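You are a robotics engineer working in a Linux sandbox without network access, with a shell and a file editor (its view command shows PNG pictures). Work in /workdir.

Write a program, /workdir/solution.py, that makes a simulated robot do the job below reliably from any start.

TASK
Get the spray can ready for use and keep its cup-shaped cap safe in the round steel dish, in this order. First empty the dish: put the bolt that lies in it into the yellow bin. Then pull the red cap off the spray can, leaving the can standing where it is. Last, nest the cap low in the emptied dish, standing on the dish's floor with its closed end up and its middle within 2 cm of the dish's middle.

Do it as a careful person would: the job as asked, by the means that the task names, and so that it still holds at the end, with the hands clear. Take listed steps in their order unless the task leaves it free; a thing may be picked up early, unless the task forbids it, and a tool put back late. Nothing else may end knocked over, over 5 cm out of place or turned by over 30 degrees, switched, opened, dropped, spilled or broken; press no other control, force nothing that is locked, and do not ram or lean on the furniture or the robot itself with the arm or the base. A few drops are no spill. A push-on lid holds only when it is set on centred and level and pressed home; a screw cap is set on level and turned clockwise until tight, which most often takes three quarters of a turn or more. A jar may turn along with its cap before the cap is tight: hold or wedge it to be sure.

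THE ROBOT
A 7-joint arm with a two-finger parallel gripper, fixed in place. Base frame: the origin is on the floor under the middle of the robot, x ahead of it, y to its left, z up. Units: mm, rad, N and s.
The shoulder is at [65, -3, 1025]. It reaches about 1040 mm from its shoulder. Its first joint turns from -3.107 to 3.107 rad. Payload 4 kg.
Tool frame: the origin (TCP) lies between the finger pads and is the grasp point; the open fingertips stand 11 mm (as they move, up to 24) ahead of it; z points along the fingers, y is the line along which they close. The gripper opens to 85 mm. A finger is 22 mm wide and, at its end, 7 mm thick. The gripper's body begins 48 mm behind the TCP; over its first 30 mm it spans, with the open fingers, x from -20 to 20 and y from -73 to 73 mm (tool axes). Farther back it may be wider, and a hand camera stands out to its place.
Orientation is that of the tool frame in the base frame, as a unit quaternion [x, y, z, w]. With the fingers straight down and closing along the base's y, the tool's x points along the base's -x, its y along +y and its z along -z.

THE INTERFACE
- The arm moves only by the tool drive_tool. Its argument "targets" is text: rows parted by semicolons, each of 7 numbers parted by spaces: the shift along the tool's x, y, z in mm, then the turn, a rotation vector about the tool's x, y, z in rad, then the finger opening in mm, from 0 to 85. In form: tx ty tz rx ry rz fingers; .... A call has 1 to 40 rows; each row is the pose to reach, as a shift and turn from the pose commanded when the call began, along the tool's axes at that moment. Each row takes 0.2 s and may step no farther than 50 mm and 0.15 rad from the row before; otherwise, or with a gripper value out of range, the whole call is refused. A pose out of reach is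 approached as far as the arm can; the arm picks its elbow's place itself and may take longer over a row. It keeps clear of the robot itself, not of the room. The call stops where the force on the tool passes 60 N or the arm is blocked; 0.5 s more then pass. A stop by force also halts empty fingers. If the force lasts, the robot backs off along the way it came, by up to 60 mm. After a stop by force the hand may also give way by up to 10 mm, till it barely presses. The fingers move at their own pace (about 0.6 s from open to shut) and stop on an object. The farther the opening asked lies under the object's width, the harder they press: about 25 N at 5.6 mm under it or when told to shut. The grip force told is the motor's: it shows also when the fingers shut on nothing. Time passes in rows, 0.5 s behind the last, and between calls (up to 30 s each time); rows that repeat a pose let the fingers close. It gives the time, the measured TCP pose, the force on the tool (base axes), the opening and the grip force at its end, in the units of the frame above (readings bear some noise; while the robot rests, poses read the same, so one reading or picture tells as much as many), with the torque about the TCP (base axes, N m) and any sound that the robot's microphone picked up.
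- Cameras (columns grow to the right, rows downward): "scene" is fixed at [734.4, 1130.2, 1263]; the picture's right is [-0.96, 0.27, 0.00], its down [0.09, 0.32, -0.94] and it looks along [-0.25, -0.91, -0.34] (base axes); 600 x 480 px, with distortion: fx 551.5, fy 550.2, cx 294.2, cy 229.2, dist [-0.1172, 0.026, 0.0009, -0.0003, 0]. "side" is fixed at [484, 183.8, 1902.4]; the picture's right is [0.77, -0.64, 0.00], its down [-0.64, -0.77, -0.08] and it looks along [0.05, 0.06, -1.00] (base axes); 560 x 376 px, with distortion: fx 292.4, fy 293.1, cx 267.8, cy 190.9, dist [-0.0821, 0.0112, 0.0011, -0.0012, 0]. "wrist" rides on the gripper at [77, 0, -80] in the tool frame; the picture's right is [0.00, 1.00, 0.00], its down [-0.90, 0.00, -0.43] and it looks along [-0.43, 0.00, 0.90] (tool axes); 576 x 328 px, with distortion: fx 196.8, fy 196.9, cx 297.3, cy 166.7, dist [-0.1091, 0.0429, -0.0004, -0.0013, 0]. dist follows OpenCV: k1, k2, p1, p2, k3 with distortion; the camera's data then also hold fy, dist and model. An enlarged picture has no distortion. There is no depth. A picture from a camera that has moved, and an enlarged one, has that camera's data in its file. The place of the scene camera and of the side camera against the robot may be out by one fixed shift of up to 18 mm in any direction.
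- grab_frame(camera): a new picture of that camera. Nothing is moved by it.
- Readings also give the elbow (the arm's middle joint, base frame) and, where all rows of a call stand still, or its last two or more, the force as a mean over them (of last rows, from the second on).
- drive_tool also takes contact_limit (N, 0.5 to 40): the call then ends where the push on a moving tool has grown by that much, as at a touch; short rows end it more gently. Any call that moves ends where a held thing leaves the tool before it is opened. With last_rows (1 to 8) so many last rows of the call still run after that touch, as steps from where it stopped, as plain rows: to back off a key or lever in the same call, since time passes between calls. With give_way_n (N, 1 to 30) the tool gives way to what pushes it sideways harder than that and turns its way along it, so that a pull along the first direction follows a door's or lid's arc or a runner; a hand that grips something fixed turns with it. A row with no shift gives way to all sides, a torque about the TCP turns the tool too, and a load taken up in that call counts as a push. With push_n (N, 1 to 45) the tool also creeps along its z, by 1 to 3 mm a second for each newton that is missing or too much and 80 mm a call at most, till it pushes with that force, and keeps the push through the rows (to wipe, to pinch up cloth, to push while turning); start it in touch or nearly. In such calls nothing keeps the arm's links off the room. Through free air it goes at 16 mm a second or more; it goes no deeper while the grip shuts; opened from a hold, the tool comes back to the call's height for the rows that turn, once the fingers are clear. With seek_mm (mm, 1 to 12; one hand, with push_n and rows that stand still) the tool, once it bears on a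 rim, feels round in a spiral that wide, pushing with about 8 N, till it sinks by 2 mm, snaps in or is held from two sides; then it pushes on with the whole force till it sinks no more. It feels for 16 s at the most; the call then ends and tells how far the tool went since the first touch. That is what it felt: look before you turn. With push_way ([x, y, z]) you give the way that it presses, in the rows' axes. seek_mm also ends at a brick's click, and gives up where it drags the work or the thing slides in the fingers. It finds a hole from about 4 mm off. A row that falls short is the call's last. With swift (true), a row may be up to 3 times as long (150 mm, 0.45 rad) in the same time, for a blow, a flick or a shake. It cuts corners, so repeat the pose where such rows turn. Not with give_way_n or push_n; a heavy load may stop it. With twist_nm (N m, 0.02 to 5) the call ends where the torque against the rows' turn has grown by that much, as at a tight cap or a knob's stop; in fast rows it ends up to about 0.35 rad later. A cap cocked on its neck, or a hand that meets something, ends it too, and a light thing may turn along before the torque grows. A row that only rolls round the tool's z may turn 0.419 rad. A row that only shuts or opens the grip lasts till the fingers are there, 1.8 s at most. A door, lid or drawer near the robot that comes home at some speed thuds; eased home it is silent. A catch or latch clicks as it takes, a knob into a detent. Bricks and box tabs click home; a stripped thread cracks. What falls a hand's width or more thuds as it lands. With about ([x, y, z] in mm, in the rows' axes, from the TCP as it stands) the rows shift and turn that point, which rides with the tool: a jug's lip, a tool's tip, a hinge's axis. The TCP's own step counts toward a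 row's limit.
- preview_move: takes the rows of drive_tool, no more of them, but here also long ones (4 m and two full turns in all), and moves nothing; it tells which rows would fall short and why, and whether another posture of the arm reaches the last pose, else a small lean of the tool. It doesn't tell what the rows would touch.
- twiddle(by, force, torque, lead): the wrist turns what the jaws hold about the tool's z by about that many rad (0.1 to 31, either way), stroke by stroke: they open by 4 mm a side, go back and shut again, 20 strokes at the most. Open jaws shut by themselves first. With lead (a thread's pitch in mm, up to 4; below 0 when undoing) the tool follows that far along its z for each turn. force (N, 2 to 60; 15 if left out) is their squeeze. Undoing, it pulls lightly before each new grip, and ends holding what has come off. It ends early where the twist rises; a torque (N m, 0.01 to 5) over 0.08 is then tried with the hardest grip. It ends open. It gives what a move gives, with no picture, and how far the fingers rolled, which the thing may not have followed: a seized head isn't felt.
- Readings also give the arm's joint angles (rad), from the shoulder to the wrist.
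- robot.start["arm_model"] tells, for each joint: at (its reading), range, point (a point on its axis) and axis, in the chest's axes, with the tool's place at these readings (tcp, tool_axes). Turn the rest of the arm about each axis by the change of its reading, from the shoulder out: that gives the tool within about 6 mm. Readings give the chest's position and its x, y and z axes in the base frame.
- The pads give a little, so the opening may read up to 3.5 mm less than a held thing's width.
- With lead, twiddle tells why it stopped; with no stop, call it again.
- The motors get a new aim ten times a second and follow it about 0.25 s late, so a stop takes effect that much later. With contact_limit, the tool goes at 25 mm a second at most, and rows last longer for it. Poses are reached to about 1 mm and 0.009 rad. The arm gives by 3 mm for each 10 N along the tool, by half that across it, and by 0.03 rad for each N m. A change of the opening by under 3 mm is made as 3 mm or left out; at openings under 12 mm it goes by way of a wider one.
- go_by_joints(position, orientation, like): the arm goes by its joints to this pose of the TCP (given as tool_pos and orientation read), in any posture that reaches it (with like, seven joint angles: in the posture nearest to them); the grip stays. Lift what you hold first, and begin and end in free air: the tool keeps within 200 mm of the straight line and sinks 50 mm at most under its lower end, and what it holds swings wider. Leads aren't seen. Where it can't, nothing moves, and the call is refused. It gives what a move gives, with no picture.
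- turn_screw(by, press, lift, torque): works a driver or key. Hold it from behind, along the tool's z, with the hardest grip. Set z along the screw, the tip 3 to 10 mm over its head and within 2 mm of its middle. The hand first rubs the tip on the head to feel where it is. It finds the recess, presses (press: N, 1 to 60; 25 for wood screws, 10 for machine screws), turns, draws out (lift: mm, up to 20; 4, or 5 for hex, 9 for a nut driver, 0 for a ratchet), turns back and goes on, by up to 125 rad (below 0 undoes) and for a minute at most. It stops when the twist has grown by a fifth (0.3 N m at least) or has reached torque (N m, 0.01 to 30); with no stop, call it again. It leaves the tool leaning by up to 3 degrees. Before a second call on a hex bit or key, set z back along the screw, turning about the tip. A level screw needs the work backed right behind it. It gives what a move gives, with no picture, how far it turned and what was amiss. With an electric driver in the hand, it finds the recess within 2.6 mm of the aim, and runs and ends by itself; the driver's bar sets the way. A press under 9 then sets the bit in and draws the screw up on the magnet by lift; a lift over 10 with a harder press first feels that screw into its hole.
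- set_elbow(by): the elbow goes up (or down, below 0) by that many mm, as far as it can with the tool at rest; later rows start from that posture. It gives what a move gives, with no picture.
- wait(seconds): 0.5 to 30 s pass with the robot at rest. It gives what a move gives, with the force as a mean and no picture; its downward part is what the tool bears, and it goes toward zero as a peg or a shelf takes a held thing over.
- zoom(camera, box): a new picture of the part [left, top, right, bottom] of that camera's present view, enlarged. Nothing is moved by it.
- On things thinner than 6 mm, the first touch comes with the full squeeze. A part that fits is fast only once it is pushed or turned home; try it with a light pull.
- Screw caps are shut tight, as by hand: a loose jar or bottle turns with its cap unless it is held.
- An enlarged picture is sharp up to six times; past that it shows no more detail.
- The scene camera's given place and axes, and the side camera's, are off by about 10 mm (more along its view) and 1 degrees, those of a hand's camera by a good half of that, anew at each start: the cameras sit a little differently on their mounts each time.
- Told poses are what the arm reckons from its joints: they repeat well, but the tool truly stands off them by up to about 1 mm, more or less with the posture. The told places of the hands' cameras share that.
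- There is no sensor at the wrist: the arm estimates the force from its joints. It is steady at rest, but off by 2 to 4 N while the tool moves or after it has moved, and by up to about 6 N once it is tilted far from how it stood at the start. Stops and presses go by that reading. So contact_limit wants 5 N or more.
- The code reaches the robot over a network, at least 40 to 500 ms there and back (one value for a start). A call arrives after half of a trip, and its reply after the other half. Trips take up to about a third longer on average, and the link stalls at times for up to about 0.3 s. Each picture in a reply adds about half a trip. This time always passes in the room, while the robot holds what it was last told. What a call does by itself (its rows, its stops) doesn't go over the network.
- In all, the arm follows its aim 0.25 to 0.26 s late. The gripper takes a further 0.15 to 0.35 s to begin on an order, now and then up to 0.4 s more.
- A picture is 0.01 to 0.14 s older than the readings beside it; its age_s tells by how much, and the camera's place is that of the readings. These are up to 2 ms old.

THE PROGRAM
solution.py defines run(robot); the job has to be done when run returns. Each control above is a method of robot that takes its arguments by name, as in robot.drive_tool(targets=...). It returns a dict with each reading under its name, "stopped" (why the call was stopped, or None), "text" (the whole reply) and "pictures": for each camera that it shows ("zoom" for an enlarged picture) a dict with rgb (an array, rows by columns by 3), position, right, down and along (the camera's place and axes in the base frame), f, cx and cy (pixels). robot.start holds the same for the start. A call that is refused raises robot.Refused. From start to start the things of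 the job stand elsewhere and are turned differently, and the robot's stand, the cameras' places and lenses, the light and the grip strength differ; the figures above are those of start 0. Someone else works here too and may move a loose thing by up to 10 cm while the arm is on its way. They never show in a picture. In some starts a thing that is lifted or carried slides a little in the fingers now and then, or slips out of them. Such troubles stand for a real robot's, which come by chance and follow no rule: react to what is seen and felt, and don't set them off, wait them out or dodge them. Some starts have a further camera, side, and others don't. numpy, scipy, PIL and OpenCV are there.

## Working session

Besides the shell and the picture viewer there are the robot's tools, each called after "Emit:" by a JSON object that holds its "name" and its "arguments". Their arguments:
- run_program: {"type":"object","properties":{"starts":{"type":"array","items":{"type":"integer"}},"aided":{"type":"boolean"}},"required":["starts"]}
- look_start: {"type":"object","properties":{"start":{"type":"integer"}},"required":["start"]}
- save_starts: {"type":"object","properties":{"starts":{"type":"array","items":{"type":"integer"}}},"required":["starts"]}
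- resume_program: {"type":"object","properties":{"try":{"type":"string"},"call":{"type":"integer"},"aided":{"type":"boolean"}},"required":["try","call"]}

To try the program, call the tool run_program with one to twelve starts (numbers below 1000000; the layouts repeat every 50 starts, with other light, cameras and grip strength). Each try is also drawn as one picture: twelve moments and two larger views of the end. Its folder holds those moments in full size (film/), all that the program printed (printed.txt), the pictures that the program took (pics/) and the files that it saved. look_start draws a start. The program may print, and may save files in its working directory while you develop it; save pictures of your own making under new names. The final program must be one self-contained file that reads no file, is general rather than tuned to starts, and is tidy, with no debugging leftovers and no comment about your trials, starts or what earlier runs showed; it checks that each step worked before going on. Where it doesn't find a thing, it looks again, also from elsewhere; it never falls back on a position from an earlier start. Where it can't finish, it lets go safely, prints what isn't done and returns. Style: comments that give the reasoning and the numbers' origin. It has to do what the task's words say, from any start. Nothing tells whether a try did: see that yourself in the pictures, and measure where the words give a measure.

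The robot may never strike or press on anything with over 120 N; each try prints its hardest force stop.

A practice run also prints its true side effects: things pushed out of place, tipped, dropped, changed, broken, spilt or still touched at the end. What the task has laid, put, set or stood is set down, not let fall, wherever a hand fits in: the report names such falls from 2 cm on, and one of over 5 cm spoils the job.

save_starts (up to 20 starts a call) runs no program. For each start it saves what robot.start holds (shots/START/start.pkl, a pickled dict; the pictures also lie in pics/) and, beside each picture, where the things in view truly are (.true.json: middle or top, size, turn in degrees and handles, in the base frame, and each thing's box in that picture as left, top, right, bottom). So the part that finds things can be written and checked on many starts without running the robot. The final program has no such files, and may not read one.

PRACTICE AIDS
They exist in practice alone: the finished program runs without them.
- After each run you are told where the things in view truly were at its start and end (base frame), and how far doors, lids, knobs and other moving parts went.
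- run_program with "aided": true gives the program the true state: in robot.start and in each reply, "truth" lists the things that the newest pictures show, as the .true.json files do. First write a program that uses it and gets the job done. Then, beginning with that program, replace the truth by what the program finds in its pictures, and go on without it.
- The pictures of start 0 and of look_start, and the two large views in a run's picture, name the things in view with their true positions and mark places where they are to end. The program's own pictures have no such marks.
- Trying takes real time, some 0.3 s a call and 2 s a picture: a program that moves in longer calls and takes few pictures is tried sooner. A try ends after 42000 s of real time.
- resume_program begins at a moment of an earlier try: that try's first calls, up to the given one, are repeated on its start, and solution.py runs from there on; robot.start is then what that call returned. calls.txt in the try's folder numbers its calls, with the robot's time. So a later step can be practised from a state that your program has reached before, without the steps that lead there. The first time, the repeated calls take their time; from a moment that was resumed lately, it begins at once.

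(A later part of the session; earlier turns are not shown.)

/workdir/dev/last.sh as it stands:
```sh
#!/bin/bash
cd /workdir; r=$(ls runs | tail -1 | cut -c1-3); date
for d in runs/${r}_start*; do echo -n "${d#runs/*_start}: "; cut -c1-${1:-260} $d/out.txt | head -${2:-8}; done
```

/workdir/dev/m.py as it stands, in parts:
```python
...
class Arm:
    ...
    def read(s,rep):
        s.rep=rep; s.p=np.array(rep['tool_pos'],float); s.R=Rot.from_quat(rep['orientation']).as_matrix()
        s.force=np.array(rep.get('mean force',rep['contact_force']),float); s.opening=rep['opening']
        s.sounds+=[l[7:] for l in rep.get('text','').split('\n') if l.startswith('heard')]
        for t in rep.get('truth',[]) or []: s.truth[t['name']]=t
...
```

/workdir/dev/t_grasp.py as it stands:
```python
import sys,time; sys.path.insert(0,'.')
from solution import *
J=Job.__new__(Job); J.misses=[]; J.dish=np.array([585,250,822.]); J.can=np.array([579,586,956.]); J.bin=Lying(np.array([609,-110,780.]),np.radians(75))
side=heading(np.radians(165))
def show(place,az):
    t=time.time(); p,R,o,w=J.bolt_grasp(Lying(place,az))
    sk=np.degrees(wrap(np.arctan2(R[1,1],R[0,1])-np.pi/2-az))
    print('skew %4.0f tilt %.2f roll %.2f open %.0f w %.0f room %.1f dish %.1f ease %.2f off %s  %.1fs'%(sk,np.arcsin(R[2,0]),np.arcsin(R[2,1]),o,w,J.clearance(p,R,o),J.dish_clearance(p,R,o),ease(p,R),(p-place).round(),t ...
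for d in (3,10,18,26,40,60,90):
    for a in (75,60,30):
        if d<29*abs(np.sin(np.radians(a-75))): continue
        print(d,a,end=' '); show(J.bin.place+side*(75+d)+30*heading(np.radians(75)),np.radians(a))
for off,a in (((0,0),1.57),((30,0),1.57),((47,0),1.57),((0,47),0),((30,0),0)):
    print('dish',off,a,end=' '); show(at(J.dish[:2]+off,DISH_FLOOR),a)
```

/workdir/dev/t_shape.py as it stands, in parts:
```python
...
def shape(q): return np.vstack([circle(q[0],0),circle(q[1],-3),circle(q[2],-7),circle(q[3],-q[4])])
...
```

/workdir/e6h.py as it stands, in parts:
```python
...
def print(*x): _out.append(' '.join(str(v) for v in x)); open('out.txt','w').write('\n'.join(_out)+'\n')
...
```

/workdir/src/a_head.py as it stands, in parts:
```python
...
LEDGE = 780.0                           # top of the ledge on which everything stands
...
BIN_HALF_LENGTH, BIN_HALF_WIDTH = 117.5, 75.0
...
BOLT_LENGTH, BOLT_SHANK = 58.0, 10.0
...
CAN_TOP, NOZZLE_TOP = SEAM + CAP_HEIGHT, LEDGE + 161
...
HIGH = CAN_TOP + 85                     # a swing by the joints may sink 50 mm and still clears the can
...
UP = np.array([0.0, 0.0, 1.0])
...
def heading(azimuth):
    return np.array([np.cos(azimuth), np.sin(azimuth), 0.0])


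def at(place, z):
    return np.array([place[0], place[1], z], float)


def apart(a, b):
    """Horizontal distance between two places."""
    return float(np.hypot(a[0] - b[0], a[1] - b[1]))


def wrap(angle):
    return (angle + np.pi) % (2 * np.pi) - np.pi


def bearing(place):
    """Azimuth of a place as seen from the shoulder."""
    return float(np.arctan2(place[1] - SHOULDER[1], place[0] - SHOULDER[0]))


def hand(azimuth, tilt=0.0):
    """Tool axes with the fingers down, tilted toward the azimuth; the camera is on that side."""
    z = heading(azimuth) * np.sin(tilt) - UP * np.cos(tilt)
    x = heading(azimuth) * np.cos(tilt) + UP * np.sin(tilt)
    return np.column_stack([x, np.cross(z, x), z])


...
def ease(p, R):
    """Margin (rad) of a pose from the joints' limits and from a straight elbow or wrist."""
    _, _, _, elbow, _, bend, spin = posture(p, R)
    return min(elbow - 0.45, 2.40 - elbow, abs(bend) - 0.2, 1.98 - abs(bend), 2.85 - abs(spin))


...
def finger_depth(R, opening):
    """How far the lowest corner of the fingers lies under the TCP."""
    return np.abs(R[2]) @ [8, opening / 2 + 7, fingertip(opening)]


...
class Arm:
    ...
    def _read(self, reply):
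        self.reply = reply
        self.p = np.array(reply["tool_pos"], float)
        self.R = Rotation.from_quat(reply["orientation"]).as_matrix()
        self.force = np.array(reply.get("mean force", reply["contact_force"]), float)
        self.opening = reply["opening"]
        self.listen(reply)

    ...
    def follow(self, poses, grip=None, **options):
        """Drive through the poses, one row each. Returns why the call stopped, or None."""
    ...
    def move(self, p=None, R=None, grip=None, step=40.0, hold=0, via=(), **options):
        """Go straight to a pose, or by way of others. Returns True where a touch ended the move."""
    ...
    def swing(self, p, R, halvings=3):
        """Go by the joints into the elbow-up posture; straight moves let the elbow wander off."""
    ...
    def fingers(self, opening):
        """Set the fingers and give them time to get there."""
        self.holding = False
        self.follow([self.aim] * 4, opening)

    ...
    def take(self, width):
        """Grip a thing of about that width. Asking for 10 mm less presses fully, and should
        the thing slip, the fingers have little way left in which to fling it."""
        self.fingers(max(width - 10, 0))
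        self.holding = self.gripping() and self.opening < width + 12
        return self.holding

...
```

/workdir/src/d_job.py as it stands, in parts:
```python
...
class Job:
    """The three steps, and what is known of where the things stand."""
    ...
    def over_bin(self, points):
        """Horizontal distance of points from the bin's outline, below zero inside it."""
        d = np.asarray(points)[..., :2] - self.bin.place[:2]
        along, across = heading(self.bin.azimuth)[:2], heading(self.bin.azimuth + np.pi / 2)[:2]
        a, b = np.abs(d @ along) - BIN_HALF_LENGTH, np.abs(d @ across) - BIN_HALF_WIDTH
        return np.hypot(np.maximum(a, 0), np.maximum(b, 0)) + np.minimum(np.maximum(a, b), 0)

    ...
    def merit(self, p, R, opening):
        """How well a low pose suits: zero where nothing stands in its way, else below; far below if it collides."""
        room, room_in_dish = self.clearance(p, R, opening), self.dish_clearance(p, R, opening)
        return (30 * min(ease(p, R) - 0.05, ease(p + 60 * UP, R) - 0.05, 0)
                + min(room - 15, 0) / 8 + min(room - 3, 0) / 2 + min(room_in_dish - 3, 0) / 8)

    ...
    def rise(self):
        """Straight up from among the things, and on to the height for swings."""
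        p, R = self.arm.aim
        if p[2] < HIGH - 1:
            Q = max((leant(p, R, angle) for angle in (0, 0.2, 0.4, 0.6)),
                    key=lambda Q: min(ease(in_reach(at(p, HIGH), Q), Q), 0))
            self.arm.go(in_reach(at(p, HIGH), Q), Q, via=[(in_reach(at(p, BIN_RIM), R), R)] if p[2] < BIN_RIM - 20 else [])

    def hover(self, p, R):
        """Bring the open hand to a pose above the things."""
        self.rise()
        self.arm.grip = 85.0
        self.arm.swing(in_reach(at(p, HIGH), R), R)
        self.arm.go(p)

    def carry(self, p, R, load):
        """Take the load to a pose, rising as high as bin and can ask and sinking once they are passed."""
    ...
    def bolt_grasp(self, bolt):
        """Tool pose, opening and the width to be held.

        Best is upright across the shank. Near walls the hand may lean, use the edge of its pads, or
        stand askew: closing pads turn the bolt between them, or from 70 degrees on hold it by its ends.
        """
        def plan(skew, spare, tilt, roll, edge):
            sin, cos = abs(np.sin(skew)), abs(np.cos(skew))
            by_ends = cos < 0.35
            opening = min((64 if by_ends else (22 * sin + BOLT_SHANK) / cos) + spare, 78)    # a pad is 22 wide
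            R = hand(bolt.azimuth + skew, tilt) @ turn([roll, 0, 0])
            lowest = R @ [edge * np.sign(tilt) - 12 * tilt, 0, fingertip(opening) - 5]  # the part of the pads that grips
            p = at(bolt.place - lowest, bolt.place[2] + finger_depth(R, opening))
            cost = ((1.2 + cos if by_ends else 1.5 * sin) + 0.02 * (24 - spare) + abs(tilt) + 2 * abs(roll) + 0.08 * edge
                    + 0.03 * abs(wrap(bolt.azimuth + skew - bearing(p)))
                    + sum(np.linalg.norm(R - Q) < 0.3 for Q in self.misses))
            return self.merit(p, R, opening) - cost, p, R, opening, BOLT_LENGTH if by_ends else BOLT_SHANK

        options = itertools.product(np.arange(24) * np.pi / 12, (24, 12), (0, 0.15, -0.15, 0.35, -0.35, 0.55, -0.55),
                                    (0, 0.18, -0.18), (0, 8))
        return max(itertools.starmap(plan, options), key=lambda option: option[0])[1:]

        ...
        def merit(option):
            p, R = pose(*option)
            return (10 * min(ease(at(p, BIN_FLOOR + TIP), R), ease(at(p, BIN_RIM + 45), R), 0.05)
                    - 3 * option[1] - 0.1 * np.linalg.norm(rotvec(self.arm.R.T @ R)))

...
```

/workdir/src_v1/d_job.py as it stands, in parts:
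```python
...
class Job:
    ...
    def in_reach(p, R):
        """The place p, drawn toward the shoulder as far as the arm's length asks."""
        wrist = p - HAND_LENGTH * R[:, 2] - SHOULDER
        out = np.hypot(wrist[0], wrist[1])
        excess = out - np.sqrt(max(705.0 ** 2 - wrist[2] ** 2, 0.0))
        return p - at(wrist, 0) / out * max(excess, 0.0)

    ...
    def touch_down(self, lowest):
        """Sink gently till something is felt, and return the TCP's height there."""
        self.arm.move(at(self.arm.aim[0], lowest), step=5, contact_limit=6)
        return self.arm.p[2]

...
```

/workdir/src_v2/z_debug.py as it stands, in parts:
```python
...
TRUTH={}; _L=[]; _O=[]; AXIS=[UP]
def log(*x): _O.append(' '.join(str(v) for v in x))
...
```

```bash
cd /workdir; python - <<'EOF'
s=open('src/d_job.py').read()
s=s.replace('''            by_ends = cos < 0.35
            opening = min((64 if by_ends else (22 * sin + BOLT_SHANK) / cos) + spare, 78)    # a pad is 22 wide
''','''            by_ends = cos < 0.35
            width = BOLT_LENGTH if by_ends else BOLT_SHANK
            opening = min((width + 6 if by_ends else (22 * sin + width) / cos) + spare, 78)     # a pad is 22 wide
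''').replace('''            cost = ((1.2 + cos if by_ends else 1.5 * sin) + 0.02 * (24 - spare) + abs(tilt) + 2 * abs(roll) + 0.08 * edge
                    + 0.03 * abs(wrap(bolt.azimuth + skew - bearing(p)))
                    + sum(np.linalg.norm(R - Q) < 0.3 for Q in self.misses))
            return self.merit(p, R, opening) - cost, p, R, opening, BOLT_LENGTH if by_ends else BOLT_SHANK
''','''            cost = ((1.2 + cos if by_ends else 1.5 * sin) + 0.02 * (24 - spare) + abs(tilt) + 0.08 * edge
                    + abs(roll) * (opening + width) / 10 + 0.03 * abs(wrap(bolt.azimuth + skew - bearing(p)))
                    + sum(np.linalg.norm(R - Q) < 0.3 for Q in self.misses))
            return self.merit(p, R, opening) - cost, p, R, opening, width
''')
open('src/d_job.py','w').write(s)
EOF
./mk see ""; python dev/t_grasp.py | head -16
```

```text
3 75 skew   86 tilt 0.35 roll 0.17 open 78 w 58 room -2.3 dish 157.8 ease 0.15 off [-6.  3. 23.]  0.5s
10 75 skew   86 tilt 0.35 roll 0.17 open 78 w 58 room 4.4 dish 157.6 ease 0.14 off [-6.  3. 23.]  0.5s
10 60 skew  101 tilt 0.35 roll 0.17 open 78 w 58 room 4.4 dish 157.6 ease 0.14 off [-6.  3. 23.]  0.5s
18 75 skew   75 tilt 0.55 roll 0.00 open 78 w 58 room 2.4 dish 160.9 ease 0.09 off [-5.  3. 16.]  0.5s
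18 60 skew   90 tilt 0.55 roll 0.00 open 78 w 58 room 2.4 dish 160.9 ease 0.09 off [-5.  3. 16.]  0.5s
26 75 skew -105 tilt -0.55 roll 0.00 open 78 w 58 room 10.4 dish 161.2 ease 0.05 off [-5.  3. 16.]  0.5s
26 60 skew  -90 tilt -0.55 roll -0.00 open 78 w 58 room 10.4 dish 161.2 ease 0.05 off [-5.  3. 16.]  0.5s
26 30 skew  165 tilt 0.55 roll 0.00 open 28 w 10 room 13.2 dish 207.8 ease 0.09 off [-10.  -3.  24.]  0.5s
40 75 skew  135 tilt 0.55 roll 0.00 open 48 w 10 room 12.5 dish 208.7 ease 0.16 off [-3. -1. 22.]  0.5s
40 60 skew  150 tilt 0.55 roll 0.00 open 36 w 10 room 14.5 dish 212.8 ease 0.16 off [-3. -2. 24.]  0.5s
40 30 skew -180 tilt 0.55 roll 0.00 open 34 w 10 room 14.5 dish 213.5 ease 0.16 off [-3. -2. 24.]  0.5s
60 75 skew  150 tilt 0.55 roll -0.00 open 48 w 10 room 17.3 dish 214.6 ease 0.22 off [-2. -2. 22.]  0.5s
60 60 skew  165 tilt 0.55 roll 0.00 open 40 w 10 room 17.5 dish 216.1 ease 0.22 off [-2. -2. 23.]  0.5s
60 30 skew -180 tilt 0.35 roll 0.00 open 34 w 10 room 20.9 dish 214.5 ease 0.10 off [-2. -1. 24.]  0.5s
90 75 skew -180 tilt 0.00 roll 0.00 open 34 w 10 room 19.1 dish 161.0 ease 0.37 off [ 0.  0. 23.]  0.5s
90 60 skew -180 tilt 0.00 roll 0.00 open 34 w 10 room 20.8 dish 160.3 ease 0.37 off [ 0.  0. 23.]  0.5s
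```

```bash
cd /workdir; python - <<'EOF'
s=open('src/d_job.py').read()
s=s.replace("abs(roll) * (opening + width) / 10","abs(roll) * (opening + width) / 7")
s=s.replace("""        options = itertools.product(np.arange(24) * np.pi / 12, (24, 12), (0, 0.15, -0.15, 0.35, -0.35, 0.55, -0.55),
                                    (0, 0.18, -0.18), (0, 8))
""","""        options = itertools.product(np.arange(24) * np.pi / 12, (24, 12), np.linspace(-0.6, 0.6, 9), (0, 0.18, -0.18), (0, 8))
""")
open('src/d_job.py','w').write(s)
EOF
cat > dev/x_wall.py <<'EOF'
_lay=Job.lay_bolt_in_bin; _once=[1]
def _lay2(s):
    if not _once: return _lay(s)
    _once.pop(); arm=s.arm; rng=np.random.default_rng(SEED+int(s.dish.sum()*10)); d=rng.choice(DS)
    best=None
    for k in range(4):
        out=heading(s.bin.azimuth+k*np.pi/2); half=(BIN_HALF_LENGTH,BIN_HALF_WIDTH)[k%2]
        q=s.bin.place+out*(half+85)
        m=min(apart(q,s.dish)-110,125-abs(q[0]-s.dish[0]))
        if best is None or m>best[0]: best=(m,out,half,q)
    m,out,half,q=best; az=np.arctan2(-out[1],-out[0]); log('   DROP wall',d,m,q)
    R=max((hand(az+a) for a in (np.pi/2,-np.pi/2)),key=lambda R:ease(at(q,LEDGE+24),R))
    s.carry(at(q,LEDGE+150),R,30); arm.touch_down(at(q,LEDGE+24)); arm.move(arm.p+UP); arm.fingers(25); s.rise()
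    R=max((hand(az,.5),hand(az+np.pi,-.5)),key=lambda R:ease(at(q,LEDGE+24),R))
    z=LEDGE+finger_depth(R,14)+1.5; a=at(q+45*out,z); s.hover(in_reach(at(a,CAN_TOP),R),R); arm.move(grip=14,hold=3); arm.move(a,contact_limit=8)
    arm.move(at(s.bin.place+out*(half+d+24),z),contact_limit=8); arm.move(arm.p+40*out+20*UP); s.rise(); log('   DROP pushed',TRUTH['bolt']['centre'],'gap',s.over_bin(TRUTH['bolt']['centre']).round())
Job.lay_bolt_in_bin=_lay2
Job.keep_cap=lambda s:None
EOF
./mk see "SEED=1;DS=(4,12,22)\n$(cat dev/x_wall.py)"; python dev/t_grasp.py | head -7
```

```text
3 75 skew   90 tilt 0.60 roll 0.00 open 78 w 58 room -2.2 dish 166.9 ease 0.08 off [-5.  1. 16.]  0.6s
10 75 skew   90 tilt 0.60 roll 0.00 open 78 w 58 room 4.8 dish 166.7 ease 0.06 off [-5.  1. 16.]  0.6s
10 60 skew  105 tilt 0.60 roll 0.00 open 78 w 58 room 4.8 dish 166.7 ease 0.06 off [-5.  1. 16.]  0.6s
18 75 skew   90 tilt 0.60 roll 0.00 open 78 w 58 room 6.2 dish 166.7 ease 0.05 off [ 1. -0. 16.]  0.6s
18 60 skew  105 tilt 0.60 roll 0.00 open 78 w 58 room 6.2 dish 166.7 ease 0.05 off [ 1. -0. 16.]  0.6s
26 75 skew   90 tilt 0.60 roll 0.00 open 78 w 58 room 9.2 dish 166.8 ease 0.03 off [ 1. -0. 16.]  0.6s
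26 60 skew  -90 tilt -0.45 roll -0.00 open 78 w 58 room 11.3 dish 162.7 ease 0.04 off [-5.  3. 16.]  0.7s
```

Emit:
{"name": "run_program", "arguments": {"starts": [0,1,3,4,5,7], "aided": true}}

```text
start 0: the program ran to its end; ended at 149 s after 83 calls; force stops 0; side effects: none; picture: runs/053_start0/film.png
truly, at the start (base frame, mm): bolt middle [585.0, 250.0, 803.0], turned -90.0 degrees; parts bin middle [567.0, 26.0, 842.0], turned 123.0 degrees; penetrating oil can middle [620.0, 684.0, 861.0], turned -120.0 degrees; lid middle [620.0, 684.0, 933.0], turned -120.0 degrees; parts dish top [585.0, 250.0, 794.0], turned -90.0 degrees
truly, at the end (base frame, mm): bolt middle [545.0, 26.0, 793.0], turned -148.0 degrees; parts bin middle [561.0, 35.0, 843.0], turned 123.0 degrees; penetrating oil can middle [620.0, 684.0, 861.0], turned -120.0 degrees; lid middle [620.0, 684.0, 933.0], turned -120.0 degrees; parts dish top [585.0, 250.0, 794.0], turned -90.0 degrees; steel parts dish middle [585.0, 250.0, 801.0], turned -90.0 degrees
Trouble: the arm does not reach the place
Done: the bolt lies in the bin, the can stands open, and the cap is nested in the dish.

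start 1: the program ran to its end; ended at 169 s after 86 calls; force stops 0; side effects: none; picture: runs/053_start1/film.png
truly, at the start (base frame, mm): bolt middle [535.0, 150.0, 803.0], turned -90.0 degrees; parts bin middle [462.0, -274.0, 842.0], turned 1.0 degrees; penetrating oil can middle [466.0, 323.0, 861.0], turned 41.0 degrees; lid middle [466.0, 323.0, 933.0], turned 41.0 degrees; parts dish top [535.0, 150.0, 794.0], turned -90.0 degrees
truly, at the end (base frame, mm): bolt middle [462.0, -252.0, 793.0], turned 92.0 degrees; parts bin middle [462.0, -274.0, 843.0], turned 1.0 degrees; penetrating oil can middle [466.0, 323.0, 861.0], turned 41.0 degrees; lid middle [466.0, 323.0, 933.0], turned 41.0 degrees; parts dish top [535.0, 150.0, 794.0], turned -90.0 degrees; rear axle nut middle [470.0, -540.0, 784.0], turned -90.0 degrees; reflector bag middle [733.0, -364.0, 811.0], turned -90.0 degrees
Trouble: the arm does not reach the place
Done: the bolt lies in the bin, the can stands open, and the cap is nested in the dish.

start 3: the program ran to its end; ended at 168 s after 89 calls; force stops 0; side effects: none; picture: runs/053_start3/film.png
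truly, at the start (base frame, mm): bolt middle [535.0, 150.0, 803.0], turned -90.0 degrees; parts bin middle [500.0, -91.0, 842.0], turned 98.0 degrees; penetrating oil can middle [511.0, 511.0, 861.0], turned 131.0 degrees; lid middle [511.0, 511.0, 933.0], turned 131.0 degrees; parts dish top [535.0, 150.0, 794.0], turned -90.0 degrees; steel parts dish middle [535.0, 150.0, 801.0], turned -90.0 degrees
truly, at the end (base frame, mm): bolt middle [480.0, -91.0, 793.0], turned -174.0 degrees; parts bin middle [499.0, -88.0, 843.0], turned 98.0 degrees; penetrating oil can middle [511.0, 511.0, 861.0], turned 131.0 degrees; lid middle [511.0, 511.0, 933.0], turned 131.0 degrees; parts dish top [535.0, 150.0, 794.0], turned -90.0 degrees; steel parts dish middle [535.0, 150.0, 801.0], turned -90.0 degrees
Done: the bolt lies in the bin, the can stands open, and the cap is nested in the dish.

start 4: the program ran to its end; ended at 111 s after 58 calls; force stops 0; side effects: none; picture: runs/053_start4/film.png
truly, at the start (base frame, mm): bolt middle [585.0, 200.0, 803.0], turned -90.0 degrees; parts bin middle [567.0, -165.0, 842.0], turned 30.0 degrees; penetrating oil can middle [613.0, 336.0, 861.0], turned 2.0 degrees; lid middle [613.0, 336.0, 933.0], turned 2.0 degrees; parts dish top [585.0, 200.0, 794.0], turned -90.0 degrees
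truly, at the end (base frame, mm): bolt middle [584.0, -250.0, 793.0], turned -168.0 degrees; parts bin middle [567.0, -162.0, 843.0], turned 30.0 degrees; penetrating oil can middle [613.0, 336.0, 861.0], turned 2.0 degrees; lid middle [613.0, 336.0, 933.0], turned 2.0 degrees; parts dish top [585.0, 200.0, 794.0], turned -90.0 degrees; reflector bag middle [783.0, -314.0, 811.0], turned -90.0 degrees; steel parts dish middle [585.0, 200.0, 801.0], turned -90.0 degrees; rear axle nut middle [520.0, -490.0, 784.0], turned -90.0 degrees
Trouble: the arm does not reach the place
Done: the bolt lies in the bin, the can stands open, and the cap is nested in the dish.

start 5: the program ran to its end; ended at 526 s after 324 calls; force stops 0; side effects: none; picture: runs/053_start5/film.png
truly, at the start (base frame, mm): bolt middle [485.0, 200.0, 803.0], turned -90.0 degrees; parts bin middle [450.0, -66.0, 842.0], turned -141.0 degrees; penetrating oil can middle [426.0, 566.0, 861.0], turned -36.0 degrees; lid middle [426.0, 566.0, 933.0], turned -36.0 degrees; parts dish top [485.0, 200.0, 794.0], turned -90.0 degrees
truly, at the end (base frame, mm): bolt middle [491.0, 115.0, 807.0], turned -75.0 degrees; parts bin middle [450.0, -66.0, 842.0], turned -141.0 degrees; penetrating oil can middle [426.0, 566.0, 861.0], turned -36.0 degrees; lid middle [426.0, 566.0, 933.0], turned -36.0 degrees; parts dish top [485.0, 200.0, 794.0], turned -90.0 degrees; reflector bag middle [682.0, -314.0, 811.0], turned -90.0 degrees; spoke key middle [550.0, -500.0, 784.0], turned -80.0 degrees; rear axle nut middle [420.0, -490.0, 784.0], turned -90.0 degrees; front axle nut middle [430.0, -525.0, 784.0], turned -90.0 degrees
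truly, parts that move: spoke turns from -132 (shut) to 132 (open) degrees: 6 at the start, 6 to 6 on the way, 6 at the end; spoke turns from -132 (shut) to 132 (open) degrees: 49.4 at the start, 49.4 to 49.4 on the way, 49.4 at the end; spoke turns from -132 (shut) to 132 (open) degrees: 91.9 at the start, 91.9 to 91.9 on the way, 91.9 at the end; spoke turns from -132 (shut) to 132 (open) degrees: -37.3 at the start, -37.3 to -37.3 on the way, -37.3 at the end; spoke turns from -132 (shut) to 132 (open) degrees: -79 at the start, -79 to -79 on the way, -79 at the end; spoke turns from -132 (shut) to 132 (open) degrees: -15.9 at the start, -15.9 to -15.9 on the way, -15.9 at the end; spoke turns from -132 (shut) to 132 (open) degrees: 27.4 at the start, 27.4 to 27.4 on the way, 27.4 at the end; spoke turns from -132 (shut) to 132 (open) degrees: -58.4 at the start, -58.4 to -58.4 on the way, -58.4 at the end
Trouble: the bolt was not found
Trouble: the bolt was not found
Trouble: the bolt was not found
Not done: the bolt is not in the bin; the cap is not off the can; the cap is not nested in the dish

start 7: the program ran to its end; ended at 165 s after 88 calls; force stops 0; side effects: bolt bin bolt1 on the floor; picture: runs/053_start7/film.png
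truly, at the start (base frame, mm): bolt middle [535.0, 250.0, 803.0], turned -90.0 degrees; parts bin middle [517.0, -150.0, 842.0], turned -121.0 degrees; penetrating oil can middle [483.0, 561.0, 861.0], turned 154.0 degrees; lid middle [483.0, 561.0, 933.0], turned 154.0 degrees; parts dish top [535.0, 250.0, 794.0], turned -90.0 degrees; steel parts dish middle [535.0, 250.0, 801.0], turned -90.0 degrees
truly, at the end (base frame, mm): bolt middle [259.0, 35.0, 8.0], turned 100.0 degrees; parts bin middle [517.0, -150.0, 842.0], turned -121.0 degrees; penetrating oil can middle [483.0, 561.0, 861.0], turned 154.0 degrees; lid middle [483.0, 561.0, 933.0], turned 154.0 degrees; parts dish top [535.0, 250.0, 794.0], turned -90.0 degrees; reflector bag middle [732.0, -264.0, 811.0], turned -90.0 degrees; spoke key middle [600.0, -450.0, 784.0], turned -80.0 degrees; rear axle nut middle [470.0, -440.0, 784.0], turned -90.0 degrees; front axle nut middle [480.0, -475.0, 784.0], turned -90.0 degrees; spanner middle [530.0, -550.0, 784.0], turned -8.0 degrees; black wrapped seat post middle [890.0, -432.0, 798.0], turned -90.0 degrees; black wrapped seat post middle [904.0, -407.0, 798.0], turned -90.0 degrees; wrapped seat post middle [933.0, -311.0, 796.0], turned -90.0 degrees; green parts bag middle [937.0, -230.0, 811.0], turned -90.0 degrees
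Done: the bolt lies in the bin, the can stands open, and the cap is nested in the dish.
```

```bash
cd /workdir; for d in runs/053_start*; do echo "== $d"; cat $d/printed.txt | head -3; awk '/DROP/{p=1} p' $d/out.txt | grep -E "DROP|touch_down/pick|take|heard|Error|left the" | grep -E "DROP|STOP|take|heard|Error" | sed -E "s/ j \[[^]]*\]//; s/ F \[[^]]*\]//; s/ +/ /g; s/STOP stopped in row.*/S/" | cut -c1-120 | head -12; done
```

```text
== runs/053_start0
Trouble: the arm does not reach the place
Done: the bolt lies in the bin, the can stands open, and the cap is nested in the dish.
 DROP wall 4 53.05741576719197 [ 652.4 -107.6 780. ]
65 125s touch_down/pick_bolt [ 651.1 -108.3 803.2] o 34.5 0.1 b [654, -105, 789]/0 S
67 128s fingers/take [ 651.5 -108.2 805.7] o 9.6 25.0 b [654, -105, 789]/4 
== runs/053_start1
Trouble: the arm does not reach the place
Done: the bolt lies in the bin, the can stands open, and the cap is nested in the dish.
 DROP wall 4 58.17161591253853 [ 470.2 -477.4 780. ]
68 140s touch_down/pick_bolt [ 472.4 -478.6 803.1] o 33.6 0.1 b [469, -478, 789]/0 S
70 143s fingers/take [ 472.3 -478.5 805.4] o 9.6 27.2 b [469, -478, 789]/1 
== runs/053_start3
Done: the bolt lies in the bin, the can stands open, and the cap is nested in the dish.
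 DROP wall 12 111.49351787824787 [ 519. -248.4 780. ]
 DROP pushed [512.0, -175.0, 789.0] gap 11.0
49 103s touch_down/pick_bolt [ 516. -181.6 796.9] o 78.4 0.5 b [512, -175, 789]/0 S
51 106s fingers/take [ 515. -181.6 804.7] o 57.1 42.6 b [514, -175, 789]/1 
71 142s touch_down/pick_bolt [530.4 158.2 816.9] o 34.4 0.1 b [532, 157, 802]/0 S
73 145s fingers/take [530.4 158.3 819.4] o 9.5 43.1 b [531, 159, 803]/2 
== runs/053_start4
Trouble: the arm does not reach the place
Done: the bolt lies in the bin, the can stands open, and the cap is nested in the dish.
 DROP wall 12 40.27458630190313 [ 666.7 -338.9 780. ]
40 79s fingers/let_go [ 661.4 -201.8 929.2] o 25.6 0.1 l [613, 336, 933]/0 c [613, 336, 861]/0 heard: thud 
== runs/053_start5
Trouble: the bolt was not found
Trouble: the bolt was not found
Trouble: the bolt was not found
 DROP wall 12 35.46169842200186 [575.5 34.7 780. ]
 DROP pushed [574.0, 34.0, 789.0] gap 83.0
52 126s touch_down/pick_bolt [573.5 32.9 804.3] o 34.0 0.0 b [574, 34, 789]/0 S
54 130s fingers/take [573.6 32.9 806.4] o 9.7 31.8 b [573, 34, 789]/1 
56 133s carry/lay_bolt_in_bin [572.4 32.5 950.1] o 0.0 24.4 b [491, 105, 815]/120 S
== runs/053_start7
Done: the bolt lies in the bin, the can stands open, and the cap is nested in the dish.
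 DROP wall 4 61.34858392131582 [594.7 -11.2 780. ]
39 86s carry/_lay2 [585. 34. 929.8] o 0.0 35.8 b [430, 18, 830]/82 heard: thud S
40 88s carry/_lay2 [585.1 34.3 929.8] o 0.0 35.7 b [259, 35, 8]/60 heard: thud 
```

```bash
cd /workdir; for f in $(grep -l "DROP bolt" runs/*/out.txt); do grep -A1 "DROP bolt" $f | grep -v DROP | grep -v '^--' | python3 -c "
import sys,re,numpy as np
for l in sys.stdin:
    m=re.search(r'\[ *([-\d.]+) +([-\d.]+) +([-\d.]+) *\] F.* b \[(-?\d+), (-?\d+), (-?\d+)\]',l)
    if m: v=np.array(m.groups(),float); print('$f'[5:16],v[:3].round(),v[3:],np.hypot(*(v[3:5]-v[:2])).round())
"; done | head -40; sed -n '/^38 /,/^41 /p' runs/053_start7/out.txt | cut -c1-220; grep -n "NOTE bolt" runs/053_start7/out.txt | tail -5
```

```text
042_start3/ [482. -75. 950.] [578.  14. 786.] 131.0
042_start3/ [551.  93. 872.] [661. -32. 788.] 166.0
042_start5/ [482.  -3. 950.] [517.  65. 787.] 76.0
042_start5/ [489. -15. 950.] [664.  19. 791.] 179.0
042_start7/ [522. 120. 950.] [527. 269. 800.] 149.0
042_start7/ [508.  24. 950.] [693. 195. 788.] 252.0
042_start9/ [538. -14. 950.] [645. -22. 785.] 108.0
042_start9/ [ 553. -173.  950.] [640. -21. 788.] 175.0
38 82s carry/_lay2 [537.3 243.5 930.5] F [ 0.8  0.5 -0.2] o 9.6 44.6 j [ 0.5  0.6 -0.   1.4  0.   1.2  1.2] b [538, 246, 914]/0 
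39 86s carry/_lay2 [585.   34.  929.8] F [ 0.7  0.  -0.5] o 0.0 35.8 j [ 0.3  0.6  0.5  1.4 -0.3  1.2  0. ] b [430, 18, 830]/82 heard: thud STOP stopped in row 18: the held thing left the tool; the command
40 88s carry/_lay2 [585.1  34.3 929.8] F [ 0.5  0.  -0.5] o 0.0 35.7 j [ 0.3  0.6  0.5  1.4 -0.3  1.2  0. ] b [259, 35, 8]/60 heard: thud 
41 90s rise/search_bolt [ 585.    34.  1040.4] F [ 0.1 -0.1 -0.4] o 0.0 35.9 j [ 0.3  0.6  0.5  1.2 -0.2  1.5 -0. ] b [259, 35, 8]/60 
105:   NOTE bolt [649.4 101. ] 3.14 0.69
109:   NOTE bolt [ 368.4 -180.1] 5.5 1.15
113:   NOTE bolt [378.6 205. ] 3.14 1.19
117:   NOTE bolt [ 565.6 -239.2] 0.79 1.62
119:   NOTE bolt [ 566.1 -238.6] 0.79 1.57
```

```bash
cd /workdir; cat > dev/pic.py <<'EOF'
import sys,glob,pickle,cv2,numpy as np
run=sys.argv[1]; ns=[int(v) for v in sys.argv[2:]]
fs=sorted(glob.glob('runs/%s/pics/*zoom*.png'%run)); L=pickle.load(open('runs/%s/log.pkl'%run,'rb'))
ims=[]
for n in ns:
    i=[e['n'] for e in L].index(n); im=cv2.imread(fs[i]); s=420/im.shape[0]; ims.append(cv2.resize(im,None,fx=s,fy=s,interpolation=cv2.INTER_AREA)[:420])
cv2.imwrite('v/a.png',np.hstack(ims))
EOF
grep -E "zoom|NOTE bolt" runs/053_start5/out.txt | awk '/^5[6-9]|^6|^7/{p=1} p' | head -24; ls runs/053_start5/pics | head -3;  ls runs/053_start5/pics | wc -l; grep -c zoom runs/053_start5/out.txt
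```

```text
7 zoom locate_bin/empty_dish
10 zoom locate_dish/search_bolt
   NOTE bolt [486.8 202.1] 4.71 2.35
11 zoom search_bolt/empty_dish
   NOTE bolt [486.8 200.5] 4.71 2.04
15 zoom pick_bolt/empty_dish
   NOTE bolt [486.  202.9] 4.71 1.85
42 zoom search_bolt/empty_dish
   NOTE bolt [576.7  33.3] 2.23 2.29
45 zoom search_bolt/empty_dish
   NOTE bolt [574.9  32.9] 2.23 2.2
49 zoom pick_bolt/empty_dish
   NOTE bolt [573.2  32.6] 2.23 2.18
61 zoom search_bolt/empty_dish
   NOTE bolt [490.1 116.2] 5.11 1.37
64 zoom locate_dish/search_bolt
   NOTE bolt [360.1 170.2] 4.84 0.83
67 zoom search_bolt/empty_dish
   NOTE bolt [568.9 -23.2] 2.36 1.04
70 zoom search_bolt/empty_dish
   NOTE bolt [ 651.3 -260.8] 1.31 1.37
73 zoom search_bolt/empty_dish
   NOTE bolt [489.2 116.1] 5.24 1.27
76 zoom search_bolt/empty_dish
000_scene.json
000_scene.png
000_side.json
144
69
```

```bash
cd /workdir; python dev/pic.py 053_start5 61 64; python -c "
import cv2,numpy as np,os
a=cv2.imread('v/a.png'); os.system('python dev/pic.py 053_start7 '+'$(grep zoom runs/053_start7/out.txt | tail -1 | cut -d' ' -f1)'); b=cv2.imread('v/a.png'); cv2.imwrite('v/a.png',np.hstack([a,b]))"
```

```text
(no output)
```

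View /workdir/v/a.png

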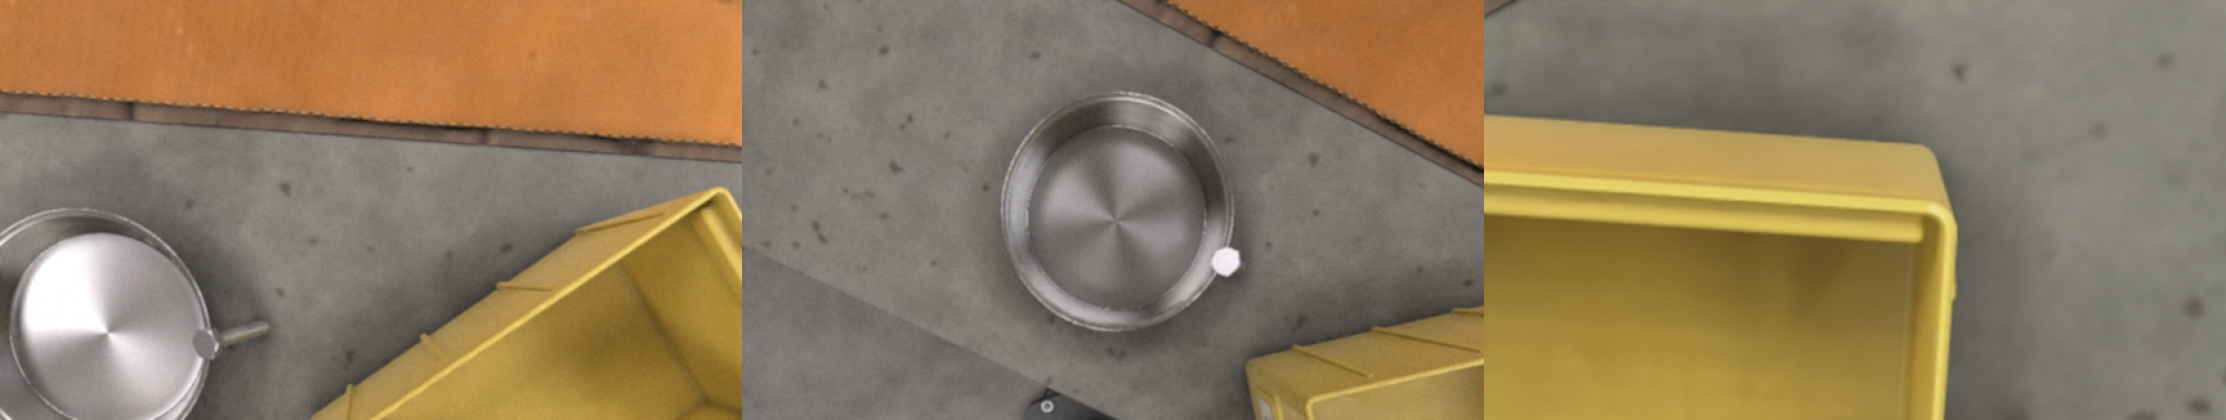

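```bash
cd /workdir; cat > dev/x3.py <<'EOF'
def exp(arm):
    D=np.array(TRUTH['parts dish']['top']); B=np.array(TRUTH['parts bin']['centre'])
    for az,h in TRIALS:
        b=TRUTH['bolt']; c=np.array(b['centre'])
        if c[2]<700 or c[2]>806 or apart(c,B)<150 and c[1]<B[1]+150: log('lost',c); return
        a=np.radians(b['yaw']); R=max((hand(a),hand(a+np.pi)),key=lambda R:ease(at(c,830),R))
        arm.move(at(arm.p,HIGH)); arm.swing(in_reach(at(c,HIGH),R),R); arm.move(at(c,c[2]+50),grip=34); arm.move(at(c,c[2]+16.5),contact_limit=8)
        if not arm.take(10): log('miss',c,b['yaw']); arm.fingers(40); continue
        arm.holding=False; Q=max((hand(az),hand(az+np.pi)),key=lambda R:ease(at(D,900),R))
        arm.move(at(arm.p,950)); arm.move(at((D[0],D[1]-60),950),Q); arm.move(at((D[0],D[1]-60),h),Q)
        p0,R0=arm.aim; poses=[(p0+[0,-22*k,0],R0) for k in range(1,7)]
        rows=[" ".join("%.4f"%v for v in (*(R0.T@(p-p0)),0,0,0,0 if i<2 else 20)) for i,(p,R) in enumerate(poses)]
        y0=TRUTH['bolt']['yaw']; arm._read(arm.robot.drive_tool(targets=";".join(rows))); arm.aim=arm.p,arm.R; arm.follow([arm.aim]*8,20)
        log('az',az,'yaw',y0,'h',h,(np.array(TRUTH['bolt']['centre'])-at(p0+[0,-90,0],788)).round())
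EOF
./xp dev/x3.py "TRIALS=[(1.57,950),(1.57,950),(1.57,880),(0,880),(1.57,950),(0,950),(0,950)]"; python - <<'EOF'
import json,glob
for s in range(0,20):
    for f in glob.glob('shots/%d/pics/*scene.true.json'%s):
        t=json.load(open(f)); t=t if isinstance(t,list) else t.get('things',t)
        d={e['name']:e for e in t}
        try: print(s,d['parts dish']['top'][:2],d['parts bin']['centre'][:2],end=' | ')
        except Exception as e: pass
EOF
```

```text
0 [585.0, 250.0] [567.0, 26.0] | 1 [535.0, 150.0] [462.0, -274.0] | 2 [585.0, 200.0] [621.0, -24.0] | 3 [535.0, 150.0] [500.0, -91.0] | 4 [585.0, 200.0] [567.0, -165.0] | 5 [485.0, 200.0] [450.0, -66.0] | 6 [585.0, 200.0] [556.0, -214.0] | 7 [535.0, 250.0] [517.0, -150.0] | 8 [535.0, 150.0] [490.0, -258.0] | 9 [535.0, 150.0] [493.0, -266.0] | 10 [535.0, 200.0] [522.0, -173.0] | 11 [535.0, 250.0] [573.0, -44.0] | 12 [485.0, 200.0] [478.0, -120.0] | 13 [535.0, 200.0] [557.0, -228.0] | 14 [485.0, 200.0] [528.0, -57.0] | 15 [535.0, 200.0] [567.0, -282.0] | 16 [535.0, 200.0] [516.0, -317.0] | 17 [485.0, 200.0] [451.0, -134.0] | 18 [535.0, 250.0] [532.0, -215.0] | 19 [535.0, 200.0] [498.0, -251.0] | 
```

Emit:
{"name": "run_program", "arguments": {"starts": [1,8,15,16,18,19], "aided": true}}

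```text
start 1: the program ran to its end; ended at 145 s after 65 calls; force stops 0; side effects: parts dish was pushed out of place; parts dish is still touched; picture: runs/054_start1/film.png
truly, at the start (base frame, mm): bolt middle [535.0, 150.0, 803.0], turned -90.0 degrees; parts bin middle [462.0, -274.0, 842.0], turned 1.0 degrees; penetrating oil can middle [466.0, 323.0, 861.0], turned 41.0 degrees; lid middle [466.0, 323.0, 933.0], turned 41.0 degrees; parts dish top [535.0, 150.0, 794.0], turned -90.0 degrees
truly, at the end (base frame, mm): bolt middle [546.0, -21.0, 799.0], turned 64.0 degrees; parts bin middle [462.0, -274.0, 842.0], turned 1.0 degrees; penetrating oil can middle [466.0, 323.0, 861.0], turned 41.0 degrees; lid middle [466.0, 323.0, 933.0], turned 41.0 degrees; parts dish top [508.0, 1.0, 795.0], turned -36.0 degrees; steel parts dish middle [508.0, 1.0, 802.0], turned -36.0 degrees; reflector bag middle [733.0, -364.0, 811.0], turned -90.0 degrees

start 8: the program ran to its end; ended at 35 s after 12 calls; force stops 0; side effects: none; picture: runs/054_start8/film.png
truly, at the start (base frame, mm): bolt middle [535.0, 150.0, 803.0], turned -90.0 degrees; parts bin middle [490.0, -258.0, 842.0], turned 88.0 degrees; penetrating oil can middle [435.0, 371.0, 861.0], turned 149.0 degrees; lid middle [435.0, 371.0, 933.0], turned 149.0 degrees; parts dish top [535.0, 150.0, 794.0], turned -90.0 degrees
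truly, at the end (base frame, mm): bolt middle [536.0, 112.0, 822.0], turned -175.0 degrees; parts bin middle [490.0, -258.0, 842.0], turned 88.0 degrees; penetrating oil can middle [435.0, 371.0, 861.0], turned 149.0 degrees; lid middle [435.0, 371.0, 933.0], turned 149.0 degrees; parts dish top [535.0, 150.0, 794.0], turned -90.0 degrees; steel parts dish middle [535.0, 150.0, 801.0], turned -90.0 degrees; reflector bag middle [733.0, -364.0, 811.0], turned -90.0 degrees

start 15: the program ran to its end; ended at 33 s after 11 calls; force stops 0; side effects: bolt bin bolt1 on the floor; picture: runs/054_start15/film.png
truly, at the start (base frame, mm): bolt middle [535.0, 200.0, 803.0], turned -90.0 degrees; parts bin middle [567.0, -282.0, 842.0], turned -5.0 degrees; penetrating oil can middle [508.0, 618.0, 861.0], turned 97.0 degrees; lid middle [508.0, 618.0, 933.0], turned 97.0 degrees; parts dish top [535.0, 200.0, 794.0], turned -90.0 degrees
truly, at the end (base frame, mm): bolt middle [-408.0, 47.0, 5.0], turned 56.0 degrees; parts bin middle [567.0, -282.0, 842.0], turned -5.0 degrees; penetrating oil can middle [508.0, 618.0, 861.0], turned 97.0 degrees; lid middle [508.0, 618.0, 933.0], turned 97.0 degrees; parts dish top [535.0, 200.0, 794.0], turned -90.0 degrees; steel parts dish middle [535.0, 200.0, 801.0], turned -90.0 degrees; reflector bag middle [732.0, -314.0, 811.0], turned -90.0 degrees

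start 16: the program ran to its end; ended at 128 s after 55 calls; force stops 0; side effects: bolt bin bolt1 on the floor; picture: runs/054_start16/film.png
truly, at the start (base frame, mm): bolt middle [535.0, 200.0, 803.0], turned -90.0 degrees; parts bin middle [516.0, -317.0, 842.0], turned 102.0 degrees; penetrating oil can middle [575.0, 588.0, 861.0], turned 72.0 degrees; lid middle [575.0, 588.0, 933.0], turned 72.0 degrees; parts dish top [535.0, 200.0, 794.0], turned -90.0 degrees
truly, at the end (base frame, mm): bolt middle [140.0, 224.0, 8.0], turned -103.0 degrees; parts bin middle [516.0, -317.0, 842.0], turned 102.0 degrees; penetrating oil can middle [575.0, 588.0, 861.0], turned 72.0 degrees; lid middle [575.0, 588.0, 933.0], turned 72.0 degrees; parts dish top [535.0, 200.0, 794.0], turned -90.0 degrees; steel parts dish middle [535.0, 200.0, 801.0], turned -90.0 degrees; reflector bag middle [732.0, -314.0, 811.0], turned -90.0 degrees
truly, parts that move: spoke turns from -132 (shut) to 132 (open) degrees: 49.4 at the start, 49.4 to 49.4 on the way, 49.4 at the end; spoke turns from -132 (shut) to 132 (open) degrees: 6 at the start, 6 to 6 on the way, 6 at the end; spoke turns from -132 (shut) to 132 (open) degrees: 91.9 at the start, 91.9 to 91.9 on the way, 91.9 at the end; spoke turns from -132 (shut) to 132 (open) degrees: -37.3 at the start, -37.3 to -37.3 on the way, -37.3 at the end; spoke turns from -132 (shut) to 132 (open) degrees: -15.9 at the start, -15.9 to -15.9 on the way, -15.9 at the end; spoke turns from -132 (shut) to 132 (open) degrees: -79 at the start, -79 to -79 on the way, -79 at the end; spoke turns from -132 (shut) to 132 (open) degrees: 27.4 at the start, 27.4 to 27.4 on the way, 27.4 at the end; spoke turns from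 -132 (shut) to 132 (open) degrees: -58.4 at the start, -58.4 to -58.4 on the way, -58.4 at the end

start 18: the program ran to its end; ended at 155 s after 71 calls; force stops 0; side effects: parts dish was pushed out of place; parts dish is still touched; picture: runs/054_start18/film.png
truly, at the start (base frame, mm): bolt middle [535.0, 250.0, 803.0], turned -90.0 degrees; parts bin middle [532.0, -215.0, 842.0], turned 92.0 degrees; penetrating oil can middle [595.0, 624.0, 861.0], turned 171.0 degrees; lid middle [595.0, 624.0, 933.0], turned 171.0 degrees; parts dish top [535.0, 250.0, 794.0], turned -90.0 degrees
truly, at the end (base frame, mm): bolt middle [495.0, 168.0, 786.0], turned 143.0 degrees; parts bin middle [532.0, -215.0, 842.0], turned 92.0 degrees; penetrating oil can middle [595.0, 624.0, 861.0], turned 171.0 degrees; lid middle [595.0, 624.0, 933.0], turned 171.0 degrees; parts dish top [531.0, 239.0, 812.0], turned -88.0 degrees; steel parts dish middle [530.0, 236.0, 818.0], turned -88.0 degrees

start 19: the program ran to its end; ended at 204 s after 78 calls; force stops 0; side effects: none; picture: runs/054_start19/film.png
truly, at the start (base frame, mm): bolt middle [535.0, 200.0, 803.0], turned -90.0 degrees; parts bin middle [498.0, -251.0, 842.0], turned -20.0 degrees; penetrating oil can middle [482.0, 607.0, 861.0], turned 97.0 degrees; lid middle [482.0, 607.0, 933.0], turned 97.0 degrees; parts dish top [535.0, 200.0, 794.0], turned -90.0 degrees
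truly, at the end (base frame, mm): bolt middle [442.0, 79.0, 786.0], turned -18.0 degrees; parts bin middle [498.0, -253.0, 843.0], turned -19.0 degrees; penetrating oil can middle [482.0, 607.0, 861.0], turned 97.0 degrees; lid middle [482.0, 607.0, 933.0], turned 97.0 degrees; parts dish top [535.0, 200.0, 794.0], turned -90.0 degrees; steel parts dish middle [535.0, 200.0, 801.0], turned -90.0 degrees; reflector bag middle [732.0, -314.0, 811.0], turned -90.0 degrees
```

```bash
cd /workdir; dev/last.sh 100 9
```

```text
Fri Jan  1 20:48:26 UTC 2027
1: az 1.6 yaw 89.0 h 950 [32. 89.  1.]
az 1.6 yaw -162.0 h 950 [32. 89.  1.]
az 1.6 yaw -91.0 h 880 [-2. -5. 15.]
az 0 yaw -1.0 h 880 [ -7. -14.  11.]
miss [528. -14. 799.] 65.0
miss [537. -17. 799.] 65.0
miss [541. -19. 799.] 64.0
15: az 1.6 yaw 89.0 h 950 [-943.   -3. -783.]
lost [-408.   47.    5.]
16: az 1.6 yaw 89.0 h 950 [125.   9.   0.]
az 1.6 yaw -86.0 h 950 [103.  48.  -3.]
az 1.6 yaw 91.0 h 880 [-83.   7.  -3.]
az 0 yaw 1.0 h 880 [-6. 42. -2.]
az 1.6 yaw -93.0 h 950 [-395.  174. -780.]
lost [140. 224.   8.]
18: az 1.6 yaw 88.0 h 950 [-70.  43.  -2.]
az 1.6 yaw 126.0 h 950 [-79.  56.  -3.]
az 1.6 yaw 91.0 h 880 [-60. -24.  -2.]
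az 0 yaw 4.0 h 880 [-24.  50.   1.]
miss [511. 150. 789.] -179.0
az 0 yaw 155.0 h 950 [-42.  66.  -2.]
miss [493. 166. 786.] 155.0
19: az 1.6 yaw 158.0 h 950 [-31. 134.  12.]
az 1.6 yaw -94.0 h 950 [-39.  -2.   0.]
az 1.6 yaw 93.0 h 880 [ 55. -15.  -2.]
az 0 yaw -3.0 h 880 [-19. -48.  -1.]
az 1.6 yaw 133.0 h 950 [ -75. -113.   -2.]
az 0 yaw 177.0 h 950 [-50.   6.  -1.]
az 0 yaw -4.0 h 950 [-93.  29.  -2.]
8: az 1.6 yaw -175.0 h 950 [  1. 112.  34.]
lost [536. 112. 822.]
```

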